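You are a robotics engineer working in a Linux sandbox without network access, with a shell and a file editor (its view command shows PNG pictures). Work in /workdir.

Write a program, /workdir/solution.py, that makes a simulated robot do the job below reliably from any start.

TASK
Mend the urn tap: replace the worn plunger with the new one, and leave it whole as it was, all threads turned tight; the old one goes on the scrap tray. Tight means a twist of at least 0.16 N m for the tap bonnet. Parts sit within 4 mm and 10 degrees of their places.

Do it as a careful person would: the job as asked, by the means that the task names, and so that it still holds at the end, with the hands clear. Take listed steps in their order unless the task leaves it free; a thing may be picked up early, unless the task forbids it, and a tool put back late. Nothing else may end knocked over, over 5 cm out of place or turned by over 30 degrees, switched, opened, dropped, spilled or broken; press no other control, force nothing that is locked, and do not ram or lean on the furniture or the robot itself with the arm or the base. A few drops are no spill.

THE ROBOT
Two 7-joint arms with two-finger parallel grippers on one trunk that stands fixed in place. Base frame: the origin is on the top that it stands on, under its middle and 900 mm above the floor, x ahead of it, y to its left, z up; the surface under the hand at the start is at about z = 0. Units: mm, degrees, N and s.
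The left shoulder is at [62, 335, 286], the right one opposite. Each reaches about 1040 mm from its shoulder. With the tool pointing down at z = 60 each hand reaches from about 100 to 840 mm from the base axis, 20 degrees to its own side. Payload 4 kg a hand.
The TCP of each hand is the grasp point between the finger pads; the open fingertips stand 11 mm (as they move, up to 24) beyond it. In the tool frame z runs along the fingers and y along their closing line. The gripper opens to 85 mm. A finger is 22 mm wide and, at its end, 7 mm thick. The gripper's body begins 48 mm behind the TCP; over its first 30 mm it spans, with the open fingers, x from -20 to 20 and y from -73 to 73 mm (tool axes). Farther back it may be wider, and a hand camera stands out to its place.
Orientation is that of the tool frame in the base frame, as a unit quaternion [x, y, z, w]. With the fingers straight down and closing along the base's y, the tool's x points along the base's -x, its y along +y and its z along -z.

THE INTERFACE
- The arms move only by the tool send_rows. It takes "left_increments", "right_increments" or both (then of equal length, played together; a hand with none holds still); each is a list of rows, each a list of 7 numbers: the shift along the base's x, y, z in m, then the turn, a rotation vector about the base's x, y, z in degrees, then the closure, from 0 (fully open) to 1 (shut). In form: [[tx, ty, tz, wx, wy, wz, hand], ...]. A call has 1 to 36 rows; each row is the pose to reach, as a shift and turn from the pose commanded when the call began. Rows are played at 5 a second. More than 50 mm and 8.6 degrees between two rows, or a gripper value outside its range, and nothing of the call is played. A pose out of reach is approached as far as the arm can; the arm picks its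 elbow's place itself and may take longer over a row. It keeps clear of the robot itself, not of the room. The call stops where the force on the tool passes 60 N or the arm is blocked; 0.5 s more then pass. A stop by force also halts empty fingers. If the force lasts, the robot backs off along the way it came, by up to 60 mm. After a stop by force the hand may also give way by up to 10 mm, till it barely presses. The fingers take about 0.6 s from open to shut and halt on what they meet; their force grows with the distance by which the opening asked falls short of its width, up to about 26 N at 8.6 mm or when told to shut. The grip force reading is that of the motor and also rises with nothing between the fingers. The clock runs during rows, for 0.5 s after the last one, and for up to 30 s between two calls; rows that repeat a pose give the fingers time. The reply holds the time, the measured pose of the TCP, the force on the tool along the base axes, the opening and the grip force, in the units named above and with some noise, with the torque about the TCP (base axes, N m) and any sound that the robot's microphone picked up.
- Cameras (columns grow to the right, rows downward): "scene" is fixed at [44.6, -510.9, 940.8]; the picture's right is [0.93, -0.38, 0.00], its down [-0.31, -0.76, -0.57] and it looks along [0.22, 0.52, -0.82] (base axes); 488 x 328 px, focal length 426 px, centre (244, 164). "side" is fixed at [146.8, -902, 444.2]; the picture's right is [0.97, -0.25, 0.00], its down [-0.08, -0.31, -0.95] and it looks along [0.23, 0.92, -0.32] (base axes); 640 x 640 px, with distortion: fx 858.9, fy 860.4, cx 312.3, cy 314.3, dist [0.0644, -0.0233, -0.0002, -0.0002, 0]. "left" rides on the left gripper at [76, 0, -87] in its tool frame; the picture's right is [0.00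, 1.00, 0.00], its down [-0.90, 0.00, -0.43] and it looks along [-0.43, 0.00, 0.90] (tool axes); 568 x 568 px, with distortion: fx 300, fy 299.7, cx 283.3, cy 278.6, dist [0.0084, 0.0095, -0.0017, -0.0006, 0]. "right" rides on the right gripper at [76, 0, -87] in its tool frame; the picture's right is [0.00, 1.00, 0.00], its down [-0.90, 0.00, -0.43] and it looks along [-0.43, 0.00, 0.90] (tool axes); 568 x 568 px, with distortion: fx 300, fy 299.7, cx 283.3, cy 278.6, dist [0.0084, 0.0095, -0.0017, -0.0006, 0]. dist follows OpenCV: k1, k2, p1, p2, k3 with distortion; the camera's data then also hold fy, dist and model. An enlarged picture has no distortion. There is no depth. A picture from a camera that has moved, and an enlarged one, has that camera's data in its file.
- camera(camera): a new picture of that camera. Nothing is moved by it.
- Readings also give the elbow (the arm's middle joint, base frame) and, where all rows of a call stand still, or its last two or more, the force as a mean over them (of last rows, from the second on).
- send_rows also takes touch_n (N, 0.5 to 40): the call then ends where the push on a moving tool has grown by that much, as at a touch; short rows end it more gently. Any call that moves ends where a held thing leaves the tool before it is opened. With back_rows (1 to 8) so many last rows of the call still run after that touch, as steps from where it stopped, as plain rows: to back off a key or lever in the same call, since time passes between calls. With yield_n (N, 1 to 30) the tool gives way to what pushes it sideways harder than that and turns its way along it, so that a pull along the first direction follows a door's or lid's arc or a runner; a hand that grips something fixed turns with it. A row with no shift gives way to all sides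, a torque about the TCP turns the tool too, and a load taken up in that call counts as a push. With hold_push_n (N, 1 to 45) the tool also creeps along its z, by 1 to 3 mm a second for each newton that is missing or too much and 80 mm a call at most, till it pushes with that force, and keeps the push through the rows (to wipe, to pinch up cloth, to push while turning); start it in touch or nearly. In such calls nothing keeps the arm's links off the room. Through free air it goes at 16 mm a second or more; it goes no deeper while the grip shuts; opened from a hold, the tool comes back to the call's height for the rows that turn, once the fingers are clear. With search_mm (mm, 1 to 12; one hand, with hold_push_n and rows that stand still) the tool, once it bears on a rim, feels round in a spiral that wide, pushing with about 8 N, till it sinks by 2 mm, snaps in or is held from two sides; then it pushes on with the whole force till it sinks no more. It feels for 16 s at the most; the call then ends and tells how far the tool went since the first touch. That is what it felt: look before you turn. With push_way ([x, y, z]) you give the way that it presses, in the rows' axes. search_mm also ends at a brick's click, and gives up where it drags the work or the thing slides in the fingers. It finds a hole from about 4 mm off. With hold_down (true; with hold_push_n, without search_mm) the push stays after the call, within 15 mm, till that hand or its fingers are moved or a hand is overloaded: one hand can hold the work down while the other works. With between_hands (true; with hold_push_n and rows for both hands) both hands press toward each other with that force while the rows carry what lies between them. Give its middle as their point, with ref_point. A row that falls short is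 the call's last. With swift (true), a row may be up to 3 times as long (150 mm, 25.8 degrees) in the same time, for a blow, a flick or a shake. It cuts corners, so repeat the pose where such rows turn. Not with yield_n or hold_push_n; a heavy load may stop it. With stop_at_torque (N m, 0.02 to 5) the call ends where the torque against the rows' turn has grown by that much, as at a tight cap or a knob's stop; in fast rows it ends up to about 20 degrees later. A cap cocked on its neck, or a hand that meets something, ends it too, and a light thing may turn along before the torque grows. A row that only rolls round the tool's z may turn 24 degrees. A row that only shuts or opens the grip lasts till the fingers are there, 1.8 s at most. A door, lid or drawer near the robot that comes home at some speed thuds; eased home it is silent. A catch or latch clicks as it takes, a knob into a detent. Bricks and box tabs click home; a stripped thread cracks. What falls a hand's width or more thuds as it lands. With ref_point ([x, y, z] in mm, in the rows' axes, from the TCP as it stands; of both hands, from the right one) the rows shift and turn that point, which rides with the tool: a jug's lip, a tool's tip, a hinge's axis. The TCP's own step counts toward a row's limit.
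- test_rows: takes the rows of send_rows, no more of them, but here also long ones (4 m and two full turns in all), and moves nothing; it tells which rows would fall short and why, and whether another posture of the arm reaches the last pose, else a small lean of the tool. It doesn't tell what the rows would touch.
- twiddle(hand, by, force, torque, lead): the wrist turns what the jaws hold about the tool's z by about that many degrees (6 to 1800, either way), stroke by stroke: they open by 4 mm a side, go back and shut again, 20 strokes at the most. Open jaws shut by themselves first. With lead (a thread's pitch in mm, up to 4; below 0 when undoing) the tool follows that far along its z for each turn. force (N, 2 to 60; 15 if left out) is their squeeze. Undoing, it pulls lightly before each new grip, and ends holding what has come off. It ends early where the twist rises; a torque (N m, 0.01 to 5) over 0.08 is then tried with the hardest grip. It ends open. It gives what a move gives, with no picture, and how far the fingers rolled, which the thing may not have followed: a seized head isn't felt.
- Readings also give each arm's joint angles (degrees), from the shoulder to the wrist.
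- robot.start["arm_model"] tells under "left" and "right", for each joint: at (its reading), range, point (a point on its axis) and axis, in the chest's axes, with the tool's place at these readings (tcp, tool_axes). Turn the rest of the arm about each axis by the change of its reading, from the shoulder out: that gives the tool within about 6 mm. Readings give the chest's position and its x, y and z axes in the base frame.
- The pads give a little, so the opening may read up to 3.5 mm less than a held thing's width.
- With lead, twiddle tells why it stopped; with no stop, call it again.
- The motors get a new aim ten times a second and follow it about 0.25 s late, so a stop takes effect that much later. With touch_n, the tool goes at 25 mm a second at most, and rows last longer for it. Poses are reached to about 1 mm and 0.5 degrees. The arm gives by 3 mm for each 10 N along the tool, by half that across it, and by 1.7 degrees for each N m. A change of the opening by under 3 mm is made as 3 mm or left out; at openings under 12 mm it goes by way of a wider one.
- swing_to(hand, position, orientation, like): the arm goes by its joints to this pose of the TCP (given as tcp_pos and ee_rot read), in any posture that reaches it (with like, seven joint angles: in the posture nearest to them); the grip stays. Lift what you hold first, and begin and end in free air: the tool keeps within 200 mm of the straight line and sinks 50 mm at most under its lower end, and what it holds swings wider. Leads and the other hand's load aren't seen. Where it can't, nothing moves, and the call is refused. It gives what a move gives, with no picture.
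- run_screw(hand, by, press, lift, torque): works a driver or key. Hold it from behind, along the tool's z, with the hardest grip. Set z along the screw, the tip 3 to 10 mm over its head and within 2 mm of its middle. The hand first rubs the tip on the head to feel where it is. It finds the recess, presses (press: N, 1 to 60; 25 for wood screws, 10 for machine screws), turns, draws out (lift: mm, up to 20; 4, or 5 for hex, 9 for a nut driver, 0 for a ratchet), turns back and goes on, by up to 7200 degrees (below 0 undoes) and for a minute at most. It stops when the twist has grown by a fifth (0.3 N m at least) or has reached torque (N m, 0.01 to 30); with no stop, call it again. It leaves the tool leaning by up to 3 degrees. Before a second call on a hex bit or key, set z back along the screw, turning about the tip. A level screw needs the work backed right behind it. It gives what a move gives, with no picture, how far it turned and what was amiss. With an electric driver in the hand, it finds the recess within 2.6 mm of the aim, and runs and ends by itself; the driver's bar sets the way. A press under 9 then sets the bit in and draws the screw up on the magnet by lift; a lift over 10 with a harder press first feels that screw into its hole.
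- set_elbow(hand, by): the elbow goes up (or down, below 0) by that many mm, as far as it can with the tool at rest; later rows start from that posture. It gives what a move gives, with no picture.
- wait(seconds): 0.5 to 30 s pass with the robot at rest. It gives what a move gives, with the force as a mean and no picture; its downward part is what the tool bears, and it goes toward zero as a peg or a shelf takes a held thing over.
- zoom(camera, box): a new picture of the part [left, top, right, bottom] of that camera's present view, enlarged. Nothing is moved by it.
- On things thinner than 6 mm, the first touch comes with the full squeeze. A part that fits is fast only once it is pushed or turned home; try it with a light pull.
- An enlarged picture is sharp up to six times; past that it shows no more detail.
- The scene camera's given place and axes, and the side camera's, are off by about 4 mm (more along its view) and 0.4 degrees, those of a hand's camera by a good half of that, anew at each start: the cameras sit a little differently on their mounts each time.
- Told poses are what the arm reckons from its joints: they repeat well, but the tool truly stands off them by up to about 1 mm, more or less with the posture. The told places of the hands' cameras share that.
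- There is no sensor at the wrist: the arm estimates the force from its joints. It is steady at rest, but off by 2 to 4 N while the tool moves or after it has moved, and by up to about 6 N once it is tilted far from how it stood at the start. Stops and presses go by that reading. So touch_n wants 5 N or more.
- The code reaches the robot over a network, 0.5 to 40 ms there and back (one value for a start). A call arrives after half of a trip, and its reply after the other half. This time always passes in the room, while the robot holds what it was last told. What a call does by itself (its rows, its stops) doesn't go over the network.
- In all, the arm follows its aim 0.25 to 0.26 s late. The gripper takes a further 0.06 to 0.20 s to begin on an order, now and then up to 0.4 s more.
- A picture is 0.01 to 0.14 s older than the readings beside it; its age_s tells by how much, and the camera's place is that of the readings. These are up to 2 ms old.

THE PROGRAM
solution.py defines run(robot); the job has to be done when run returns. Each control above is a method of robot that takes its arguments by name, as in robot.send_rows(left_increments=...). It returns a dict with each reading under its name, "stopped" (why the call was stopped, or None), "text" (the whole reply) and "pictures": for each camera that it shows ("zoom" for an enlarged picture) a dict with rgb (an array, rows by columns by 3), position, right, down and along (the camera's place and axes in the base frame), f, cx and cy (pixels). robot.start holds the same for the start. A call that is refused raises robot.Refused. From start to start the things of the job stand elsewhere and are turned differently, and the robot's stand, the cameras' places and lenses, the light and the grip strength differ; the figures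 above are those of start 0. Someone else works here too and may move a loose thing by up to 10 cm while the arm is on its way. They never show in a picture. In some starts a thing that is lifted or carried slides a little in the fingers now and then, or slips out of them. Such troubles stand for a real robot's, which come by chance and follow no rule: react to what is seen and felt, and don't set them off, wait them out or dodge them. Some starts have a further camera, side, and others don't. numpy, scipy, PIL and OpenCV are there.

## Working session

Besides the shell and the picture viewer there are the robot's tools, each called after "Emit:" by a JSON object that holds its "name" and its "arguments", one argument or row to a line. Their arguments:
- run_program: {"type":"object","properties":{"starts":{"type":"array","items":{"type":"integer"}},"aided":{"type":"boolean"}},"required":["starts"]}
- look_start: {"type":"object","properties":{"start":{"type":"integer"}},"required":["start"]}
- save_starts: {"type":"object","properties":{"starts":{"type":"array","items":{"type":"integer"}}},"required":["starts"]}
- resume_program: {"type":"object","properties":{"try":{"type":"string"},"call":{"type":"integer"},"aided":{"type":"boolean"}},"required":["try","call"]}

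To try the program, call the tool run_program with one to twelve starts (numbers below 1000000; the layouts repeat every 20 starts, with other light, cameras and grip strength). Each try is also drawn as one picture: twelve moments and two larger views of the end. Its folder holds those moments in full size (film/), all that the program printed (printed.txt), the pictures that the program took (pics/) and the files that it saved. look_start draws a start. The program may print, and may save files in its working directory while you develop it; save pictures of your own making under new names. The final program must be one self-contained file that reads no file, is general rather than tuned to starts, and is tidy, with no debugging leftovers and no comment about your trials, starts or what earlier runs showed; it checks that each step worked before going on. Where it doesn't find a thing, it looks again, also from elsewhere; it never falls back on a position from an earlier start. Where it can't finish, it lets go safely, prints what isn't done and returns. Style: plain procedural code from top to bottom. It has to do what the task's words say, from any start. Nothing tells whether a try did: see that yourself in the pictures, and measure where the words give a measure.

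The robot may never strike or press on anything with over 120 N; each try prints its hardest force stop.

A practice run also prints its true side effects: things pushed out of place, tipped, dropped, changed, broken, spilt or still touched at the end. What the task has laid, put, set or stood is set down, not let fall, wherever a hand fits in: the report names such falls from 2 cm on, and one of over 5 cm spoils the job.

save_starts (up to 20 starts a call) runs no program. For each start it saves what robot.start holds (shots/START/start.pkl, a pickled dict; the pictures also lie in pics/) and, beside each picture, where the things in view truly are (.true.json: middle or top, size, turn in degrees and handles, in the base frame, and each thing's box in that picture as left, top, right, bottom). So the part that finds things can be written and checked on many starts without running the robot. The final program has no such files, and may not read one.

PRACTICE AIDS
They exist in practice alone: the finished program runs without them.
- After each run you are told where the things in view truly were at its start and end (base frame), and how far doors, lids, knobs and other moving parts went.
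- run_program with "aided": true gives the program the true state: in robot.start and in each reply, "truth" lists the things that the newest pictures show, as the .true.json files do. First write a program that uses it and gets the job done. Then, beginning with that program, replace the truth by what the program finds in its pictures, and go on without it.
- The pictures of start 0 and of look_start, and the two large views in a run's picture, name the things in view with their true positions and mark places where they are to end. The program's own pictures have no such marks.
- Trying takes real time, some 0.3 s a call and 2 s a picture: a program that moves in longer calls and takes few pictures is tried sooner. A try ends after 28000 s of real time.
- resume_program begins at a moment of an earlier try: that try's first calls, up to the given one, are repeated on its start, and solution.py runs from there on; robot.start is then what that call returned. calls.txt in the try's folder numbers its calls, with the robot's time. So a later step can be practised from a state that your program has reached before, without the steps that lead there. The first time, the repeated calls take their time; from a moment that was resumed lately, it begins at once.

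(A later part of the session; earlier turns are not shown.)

View /workdir/tmp/m.png

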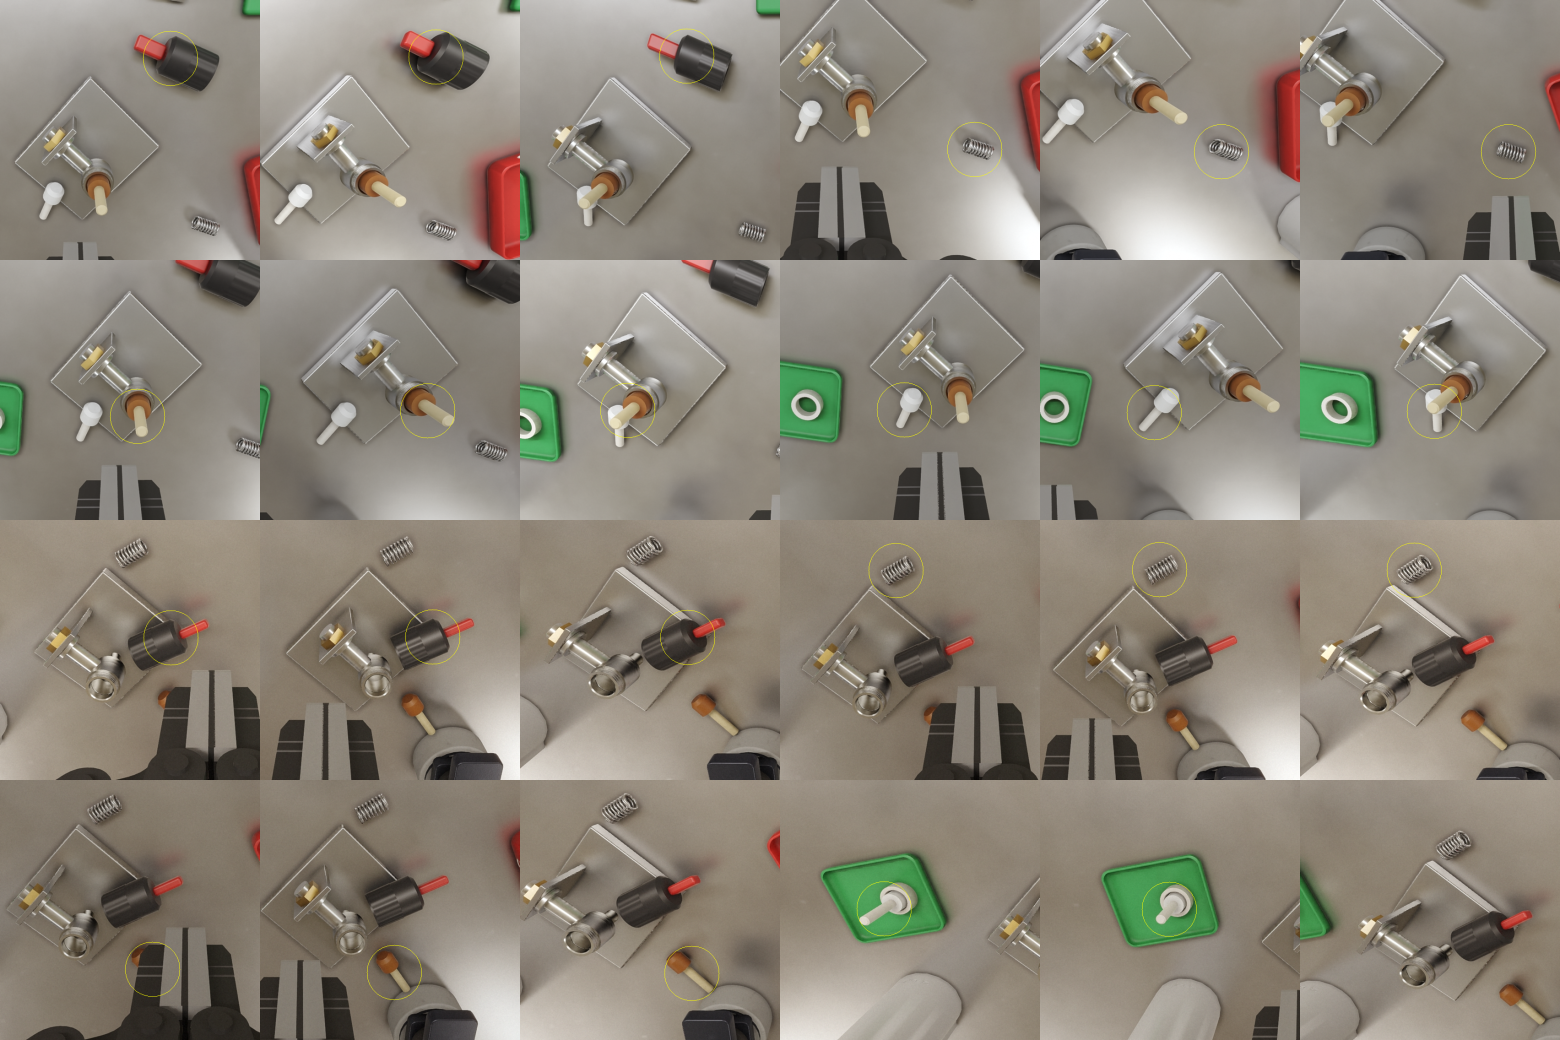

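```bash
cd /workdir && sed -n 1,420p core.py
```

```text
"""Mends the urn tap: takes out bonnet, spring and worn plunger, fits the new plunger and puts the tap together again.

Lengths are in mm and angles in degrees. A pose of the tool is (position, matrix of its axes).
The place of a round thing is (foot, axis), and a hold is such a place in the tool's frame.
"""
import math
from types import SimpleNamespace

import cv2
import numpy as np
from scipy.optimize import least_squares
from scipy.spatial.transform import Rotation

UP = np.array([0.0, 0.0, 1.0])
SIDE = {'left': 1, 'right': -1}
CAMERA_AT = np.array([76.0, 0.0, -87.0])
CAMERA_AXES = np.array([[0.0, 1.0, 0.0], [-0.9028, 0.0, -0.43], [-0.43, 0.0, 0.9028]])
VIEWPOINTS = [(330, 0, 380), (300, 170, 400), (300, -170, 400)]
CELL = 2.0
TABLE = np.stack(np.meshgrid(np.arange(0, 700, CELL), np.arange(-600, 600, CELL), [0.0], indexing='ij'), -1)[:, :, 0]
THREAD_PITCH = 2.5
THREAD_LENGTH = 1080
THREAD_TOP = 97.5
STROKE = 170
TIGHTENING_TORQUE = 0.3
TRAY_FLOOR = 4
TAP_PLATE = 19
STANDING_UP = -40
NUDGES = np.array([(0, 0, 0), (0, 0, 0), (1, 0, 0), (-1, 0, 0), (0, 1, 0), (0, -1, 0)])

# Upright cylinders (x, y, radius, top): the robot's own in the base frame, the tap's from its neck toward its bracket.
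ROBOT_FIXTURES = [(0, 0, 80, 140), (0, 0, 45, 900), (62, 335, 85, 500), (62, -335, 85, 500)]
TAP_FIXTURES = ([(0, 0, 18, 95), (28, 0, 11, 90), (45, 0, 11, 90), (66, 0, 14, 97)]
                + [(58, y, 4, 100) for y in range(-24, 25, 8)]
                + [(x, y, 12, TAP_PLATE) for x in range(-33, 64, 16) for y in range(-56, 57, 16)])

# Measured from the foot along the axis. Tubes (inner radius, outer radius, from, to) are what hides other things;
# rings (radius, height) and flanks (radius, from, to) are the edges that pictures show.
# A part is gripped at the height grip, or lying at one of its waists, where it is width wide.
# In the tap its foot sits at the height seat.
PLUNGER = SimpleNamespace(
    tubes=[(0, 11.1, 4.2, 21.7), (0, 4.8, 21, 70.4), (0, 3.4, 70, 71.7)],
    rings=[(11.4, 4.2), (11.4, 22), (5.05, 70.6), (3.7, 72)], flanks=[(11.4, 4.2, 22), (5.05, 23, 70)],
    radius=11.5, length=72, grip=69, waists=(42, 60), width=10, seat=66)
SHAPES = {
    'worn plunger': PLUNGER,
    'new plunger': PLUNGER,
    'spring': SimpleNamespace(
        tubes=[(0, 8.4, 0, 32.5)], rings=[(9.7, 1), (8.7, 2.5), (8.7, 33)], flanks=[(9.7, 1, 33)],
        radius=9.7, length=34, grip=39, waists=(21,), width=19.5, seat=88),
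    'bonnet': SimpleNamespace(
        tubes=[(0, 20.7, 1, 52), (0, 16.7, 51, 55.7), (0, 8.5, 55, 90)],
        rings=[(21.3, 1), (21, 52), (17, 56)], flanks=[(21, 31, 52)],
        radius=21.7, length=90, grip=50, waists=(38,), width=42, seat=90),
    'neck': SimpleNamespace(
        tubes=[(12.7, 15.7, 60, 98.5), (13.7, 15.7, 98, 99.7)],
        rings=[(16, 100), (13.4, 100), (12.4, 99), (12.3, 90.6)], flanks=[], radius=18, length=100),
    'holder': SimpleNamespace(tubes=[(13, 18, 0, 14)], radius=18, length=14),
}

state = SimpleNamespace()


class Mishap(Exception):
    """A step did not work out, and may be tried again."""


class Unfinished(Exception):
    """The job cannot be finished."""


# Geometry

def unit(vectors):
    return vectors / np.maximum(np.linalg.norm(vectors, axis=-1, keepdims=True), 1e-9)


def turn(rotation_vector):
    return Rotation.from_rotvec(rotation_vector, degrees=True).as_matrix()


def turn_between(first, second):
    return Rotation.from_matrix(second @ first.T).as_rotvec(degrees=True)


def wrap(angle, period=360):
    return (angle + period / 2) % period - period / 2


def apart(first, second):
    return np.linalg.norm(first[..., :2] - second[..., :2], axis=-1)


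def at_height(point, height):
    return np.array([point[0], point[1], height], float)


def direction(heading, pitch=0):
    heading, pitch = math.radians(heading), math.radians(pitch)
    return np.array([math.cos(heading) * math.cos(pitch), math.sin(heading) * math.cos(pitch), math.sin(pitch)])


def azimuth(way):
    return math.degrees(math.atan2(way[1], way[0]))


def upright(axis):
    return axis[2] > 0.9


def middle_of(name):
    foot, axis = state.places[name]
    return foot + SHAPES[name].length / 2 * axis


def facing(heading):
    """The tool's axes with the fingers straight down and the camera toward the heading."""
    return turn(heading * UP) @ np.diag([1.0, -1.0, -1.0])


def heading_of(tool):
    return math.degrees(math.atan2(tool[0, 1], -tool[1, 1]))


def grid(reach, step):
    ticks = np.arange(-reach, reach + 1e-6, step)
    return np.stack(np.meshgrid(ticks, ticks, [0.0]), -1).reshape(-1, 3)


def fingertip(gap):
    return math.sqrt(57.15 ** 2 - (gap / 2 - 5.3) ** 2) - 32.8


# Pictures

def project(pic, points):
    x, y, depth = np.moveaxis((points - pic['position']) @ pic['axes'].T, -1, 0)
    x, y = x / np.maximum(depth, 1), y / np.maximum(depth, 1)
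    if 'dist' in pic:
        k1, k2, p1, p2, k3 = pic['dist']
        r2 = x * x + y * y
        gain = 1 + r2 * (k1 + r2 * (k2 + r2 * k3))
        x, y = x * gain + 2 * p1 * x * y + p2 * (r2 + 2 * x * x), y * gain + p1 * (r2 + 2 * y * y) + 2 * p2 * x * y
    return np.stack([pic['cx'] + pic['f'] * x, pic['cy'] + pic.get('fy', pic['f']) * y], -1)


def sample(image, pixels):
    flat = pixels.reshape(-1, pixels.shape[-2], 2).astype(np.float32)
    values = cv2.remap(image, flat[..., 0], flat[..., 1], cv2.INTER_LINEAR, borderMode=cv2.BORDER_REPLICATE)
    return values.reshape(pixels.shape[:-1] + image.shape[2:])


def prepare(pic, hand, gap):
    """Adds the tool's pose to a hand camera's picture, and corrects the camera's place."""
    shift, tilt = state.mounts[hand]
    tool = np.array([pic['right'], pic['down'], pic['along']]).T @ CAMERA_AXES
    tcp = pic['position'] - tool @ CAMERA_AT
    return dict(pic, tool=tool, tcp=tcp, gap=gap, position=tcp + tool @ (CAMERA_AT + shift),
                axes=CAMERA_AXES @ (tool @ turn(tilt)).T, log=np.log(pic['rgb'].astype(np.float32) + 25))


def look(robot, centre=None, reach=0):
    """A picture from the working hand: the whole view, or enlarged around a point."""
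    note(robot.wait(seconds=0.5))
    hand, (position, tool) = state.hand, tool_pose()
    if centre is None:
        pic = robot.camera(camera=hand)['pictures'][hand]
    else:
        view = dict(robot.start['pictures'][hand], position=position + tool @ CAMERA_AT, axes=CAMERA_AXES @ tool.T)
        size = np.array(view['rgb'].shape[1::-1])
        half = int(np.clip(reach * view['f'] / max((centre - view['position']) @ view['axes'][2], 1), 48, size.min() / 2))
        middle = np.clip(project(view, centre), half, size - half).astype(int)
        pic = robot.zoom(camera=hand, box=np.r_[middle - half, middle + half].tolist())['pictures']['zoom']
    pic = prepare(pic, hand, reading('finger_gap'))
    state.bias[hand] = pic['tcp'] - reading('tcp_pos')
    return pic


def is_red(rgb):
    red, green, blue = np.moveaxis(rgb.astype(float), -1, 0)
    return red > 1.8 * np.maximum(green, blue) + 10


def is_green(rgb):
    red, green, blue = np.moveaxis(rgb.astype(float), -1, 0)
    return green > 1.2 * np.maximum(red, blue) + 5


def in_tubes(name, foot, axis, points):
    along = (points - foot) @ axis
    off = np.linalg.norm(points - foot - along[..., None] * axis, axis=-1)
    return np.any([(off >= inner) & (off < outer) & (along > low) & (along < high)
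                   for inner, outer, low, high in SHAPES[name].tubes], 0)


def in_view(pic, points):
    """Which points lie in the picture and not behind the gripper."""
    pixels = project(pic, points)
    shown = ((pixels > 3) & (pixels < np.array(pic['rgb'].shape[1::-1]) - 4)).all(-1)
    rays = unit(pic['position'] - points) @ pic['tool']
    lens, half, tip = (pic['position'] - pic['tcp']) @ pic['tool'], pic['gap'] / 2, fingertip(pic['gap'])
    ranges = np.linalg.norm(pic['position'] - points, axis=-1)
    for distance in np.arange(60, 160, 3):
        x, y, z = np.moveaxis(lens - distance * rays, -1, 0)
        x, y = abs(x), abs(y)
        pads = (x < 12) & (y > half - 1.2) & (y < half + 14) & (z < tip + 1)
        links = (x < 21) & (y > half - 1.2) & (y < 75) & (z < tip - 36)
        body = (x < 38) & (y < 75) & (z < -47)
        shown &= ~((pads | links | body) & (distance < ranges))
    return shown


def outline(pic, name, foot, axis, spacing=1.0, alone=False):
    """The points of a thing's edges that the picture can show, their pixels, and the edges' normals there."""
    towards = pic['position'] - foot
    front = towards - (towards @ axis) * axis
    distance, front = np.linalg.norm(front), unit(front)
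    side = np.cross(axis, front)
    points, ways = [], []
    for radius, height in SHAPES[name].rings:
        angles = np.linspace(0, 2 * np.pi, max(12, int(2 * np.pi * radius / spacing)), endpoint=False)[:, None]
        points.append(foot + height * axis + radius * (np.cos(angles) * front + np.sin(angles) * side))
        ways.append(np.cos(angles) * side - np.sin(angles) * front)
    for radius, low, high in SHAPES[name].flanks:
        heights = np.arange(low + 1, high, 1.5 * spacing)[:, None]
        for sign in (-1, 1) if distance > 1.3 * radius else ():
            out = radius / distance * front + sign * math.sqrt(1 - (radius / distance) ** 2) * side
            points.append(foot + heights * axis + radius * out)
            ways.append(np.tile(axis, (len(heights), 1)))
    points, ways = np.vstack(points), np.vstack(ways)
    rays = points[:, None] + unit(pic['position'] - points)[:, None] * np.geomspace(0.8, 130, 60)[:, None]
    shown = in_view(pic, points) & ~in_tubes(name, foot, axis, rays).any(1)
    for other, place in state.places.items():
        if other != name and not alone:
            shown &= ~in_tubes(other, *place, rays).any(1)
    points, pixels = points[shown], project(pic, points[shown])
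    return points, pixels, unit(project(pic, points + 0.1 * ways[shown]) - pixels)[:, ::-1] * [1, -1]


def scan(pic, name, foot, axis, shifts, blur, alone=False):
    """For each shift of a thing, how well its outline runs along the picture's edges (up to 1)."""
    points, _, normals = outline(pic, name, foot, axis, 2.0, alone)
    if len(points) < 12:
        return np.zeros(len(shifts))
    sigma = max(1, round(blur * pic['f'] / np.linalg.norm(foot - pic['position'])))
    if ('edges', sigma) not in pic:
        smooth = cv2.GaussianBlur(pic['log'], (0, 0), sigma)
        across, down = cv2.Sobel(smooth, -1, 1, 0, scale=sigma / 8), cv2.Sobel(smooth, -1, 0, 1, scale=sigma / 8)
        xx, yy, xy = (across * across).sum(2), (down * down).sum(2), (across * down).sum(2)
        pic['edges', sigma] = np.dstack([xx - yy, 2 * xy]) / (xx + yy + 0.03 ** 2)[..., None]
    doubled = np.stack([normals[:, 0] ** 2 - normals[:, 1] ** 2, 2 * normals[:, 0] * normals[:, 1]], 1)
    return (sample(pic['edges', sigma], project(pic, points + shifts[:, None])) * doubled).sum(2).mean(1)


def nearest_edges(image, pixels, normals, width):
    """How far along its normal the nearest strong edge lies from each pixel, and how strong it is."""
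    steps = np.arange(-math.ceil(width) - 1, math.ceil(width) + 1.1, 0.5)
    lines = pixels[:, None] + steps[:, None] * normals[:, None]
    profiles = np.mean([sample(image, lines + k * (normals[:, ::-1] * [1, -1])[:, None]) for k in (-3, -1.5, 0, 1.5, 3)], 0)
    slopes = np.linalg.norm(profiles[:, 2:] - profiles[:, :-2], axis=-1)
    before, here, after = slopes[:, :-2], slopes[:, 1:-1], slopes[:, 2:]
    strengths = here * ((here >= before) & (here > after))
    offsets = steps[2:-2] + np.clip(0.25 * (before - after) / np.minimum(before - 2 * here + after, -1e-9), -0.25, 0.25)
    best = np.arange(len(pixels)), np.argmax(np.sqrt(strengths) * np.exp(-0.8 * (offsets / width) ** 2), 1)
    return offsets[best], strengths[best]


def fit(pic, name, foot, axis, spread, frame=np.eye(3)):
    """Moves a thing's outline onto the picture's edges; gives its place and the share of the outline that is seen.

    The spread is how far it is expected to be off: along the frame's three axes, then about them.
    """
    image, spread, half = cv2.GaussianBlur(pic['log'], (0, 0), 1.0), np.array(spread, float), SHAPES[name].length / 2
    first_middle, first_axis, change, share = foot + half * axis, axis, np.zeros(6), 0.0
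    for width in (2.0, 1.2, 0.7, 0.5, 0.4):
        points, pixels, normals = outline(pic, name, foot, axis)
        if len(points) < 20:
            return foot, axis, 0.0
        scale = pic['f'] / np.linalg.norm(points - pic['position'], axis=1).mean()
        offsets, strengths = nearest_edges(image, pixels, normals, max(2.0, width * scale))
        moves = list(frame.T) + [np.cross(np.radians(way), points - foot - half * axis) for way in frame.T]
        slopes = np.stack([((project(pic, points + 0.1 * move) - pixels) * normals).sum(1) for move in moves], 1) * 10 * spread
        noise, step = max(0.7, 0.25 * width * scale), np.zeros(6)
        for _ in range(6):
            weights = np.minimum(strengths / 0.03, 1) / (noise ** 2 + (offsets - slopes @ step) ** 2) / 4
            step = np.linalg.solve(slopes.T @ (weights[:, None] * slopes) + np.eye(6), slopes.T @ (weights * offsets) - change)
        change += step
        axis = turn(frame @ (change * spread)[3:]) @ first_axis
        foot = first_middle + frame @ (change * spread)[:3] - half * axis
        share = np.mean((abs(offsets - slopes @ step) < max(1.2, 0.3 * scale)) & (strengths > 0.012))
    return foot, axis, share


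def patches(pic, colour, height, least, most):
    """The corners of whole patches of a colour, taken to lie at that height, with an area between least and most."""
    cells = TABLE + height * UP
    mask = colour(sample(pic['rgb'], project(pic, cells))) & in_view(pic, cells)
    outlines = cv2.findContours(cv2.morphologyEx(mask.astype(np.uint8), cv2.MORPH_CLOSE, np.ones((3, 3))),
                                cv2.RETR_EXTERNAL, cv2.CHAIN_APPROX_SIMPLE)[0]
    boxes = [cv2.minAreaRect(TABLE[line[:, 0, 1], line[:, 0, 0], :2].astype(np.float32)) for line in outlines]
    found = [np.c_[cv2.boxPoints(box), [height] * 4] for box in boxes if least < box[1][0] * box[1][1] < most]
    return [corners for corners in found
            if in_view(pic, 0.55 * (corners + np.roll(corners, 1, 0)) - 0.1 * corners.mean(0)).all()]


def busy_cells(pic):
    """Which cells of the table show something else than its bare top, and which cells are seen at all."""
    smooth = cv2.GaussianBlur(pic['log'], (0, 0), 1.2)
    steep = np.hypot(cv2.Sobel(smooth, -1, 1, 0), cv2.Sobel(smooth, -1, 0, 1)).max(2) > 0.2
    busy = steep | is_green(pic['rgb']) | is_red(pic['rgb'])
    seen = in_view(pic, TABLE)
    return (sample(busy.astype(np.float32), project(pic, TABLE)) > 0.3) & seen, seen


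# Moving the working hand

def note(reply):
    state.readings.update(reply)
    return reply


def reading(name):
    return np.array(state.readings[state.hand + '_' + name], float)


def tool_pose():
    return reading('tcp_pos') + state.bias[state.hand], Rotation.from_quat(reading('ee_rot')).as_matrix()


def shoulder(hand):
    return np.array([62.0, 335.0 * SIDE[hand], 286.0])


def bearing(hand, point):
    return azimuth(point - shoulder(hand))


def play(robot, poses, **options):
    """Leads the tool through the poses, one a row; False if it was stopped on the way."""
    for first in range(0, len(poses), 20):
        start, tool = tool_pose()
        rows = [[*(position - start) / 1000, *turn_between(tool, axes), 1 - state.opening / 85]
                for position, axes in poses[first:first + 20]]
        reply = note(robot.send_rows(**{state.hand + '_increments': np.array(rows).tolist()}, **options))
        if state.held == 'bonnet':
            state.lever += wrap(heading_of(tool_pose()[1]) - heading_of(tool))
        if state.held:
            position, tool = tool_pose()
            state.places[state.held] = position + tool @ state.hold[0], tool @ state.hold[1]
            if reading('finger_gap') < 0.6 * SHAPES[state.held].width or 'left the' in (reply['stopped'] or ''):
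                name, state.held = state.held, None
                raise Mishap('the %s is no longer in the fingers' % name)
        if reply['stopped']:
            return False
    return True


def line(position, tool, step):
    """The poses on a straight way to a pose; the wrist turns the way round that keeps it within its range."""
    start, first = tool_pose()
    middle = bearing(state.hand, (start + position) / 2)
    spin = wrap(heading_of(tool) - middle) - wrap(heading_of(first) - middle)
    if abs(wrap(spin)) < 30:
        spin = wrap(spin)
    rest = turn_between(first, turn(-spin * UP) @ tool)
    count = math.ceil(max(np.linalg.norm(position - start) / step, math.hypot(spin, np.linalg.norm(rest)) / 7.5, 0.1))
    return [(start + share * (position - start), turn(share * spin * UP) @ turn(share * rest) @ first)
            for share in np.arange(1, count + 1) / count]


def move(robot, position, tool=None, step=35):
    """Goes straight through free air, and checks that the tool got there."""
    tool = tool_pose()[1] if tool is None else tool
    for _ in range(3):
        if not play(robot, line(position, tool, step)):
            raise Mishap('the hand was stopped on its way')
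        if max(np.linalg.norm(position - tool_pose()[0]), np.linalg.norm(turn_between(tool, tool_pose()[1]))) < 3:
            return
    raise Mishap('the hand does not reach there')


def feel(robot, position, force, step=4):
    """Goes slowly straight to a position; True if it met that much force before it got there."""
    return not play(robot, line(position, tool_pose()[1], step), touch_n=force)


def set_fingers(robot, opening):
    state.opening = opening
    play(robot, [tool_pose()] * 2)


def cruise_height():
    """The height of the tool at which the fingers and what they hold pass over everything."""
    tops = [100] + [foot[2] + SHAPES[name].length for name, (foot, _) in state.places.items() if name != state.held]
    return max(tops) + 25 + (max(np.linalg.norm(state.hold[0]), 25) if state.held else 25)


def travel(robot, position, tool):
    """Goes up, across and down again."""
    start, height = tool_pose()[0], cruise_height()
    if apart(start, position) > 30 or np.linalg.norm(turn_between(tool, tool_pose()[1])) > 10:
        if start[2] < height - 2:
            move(robot, at_height(start, height), step=25)
        if position[2] < height - 2:
            move(robot, at_height(position, height), tool)
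    move(robot, position, tool)


def park(robot):
    aside = np.array([290.0, 590.0 * SIDE[state.hand], 380.0])
    travel(robot, aside, facing(bearing(state.hand, aside)))


def take_over(robot, hand):
    if hand != state.hand:
        park(robot)
        state.hand = hand


def clear_arms(robot):
```

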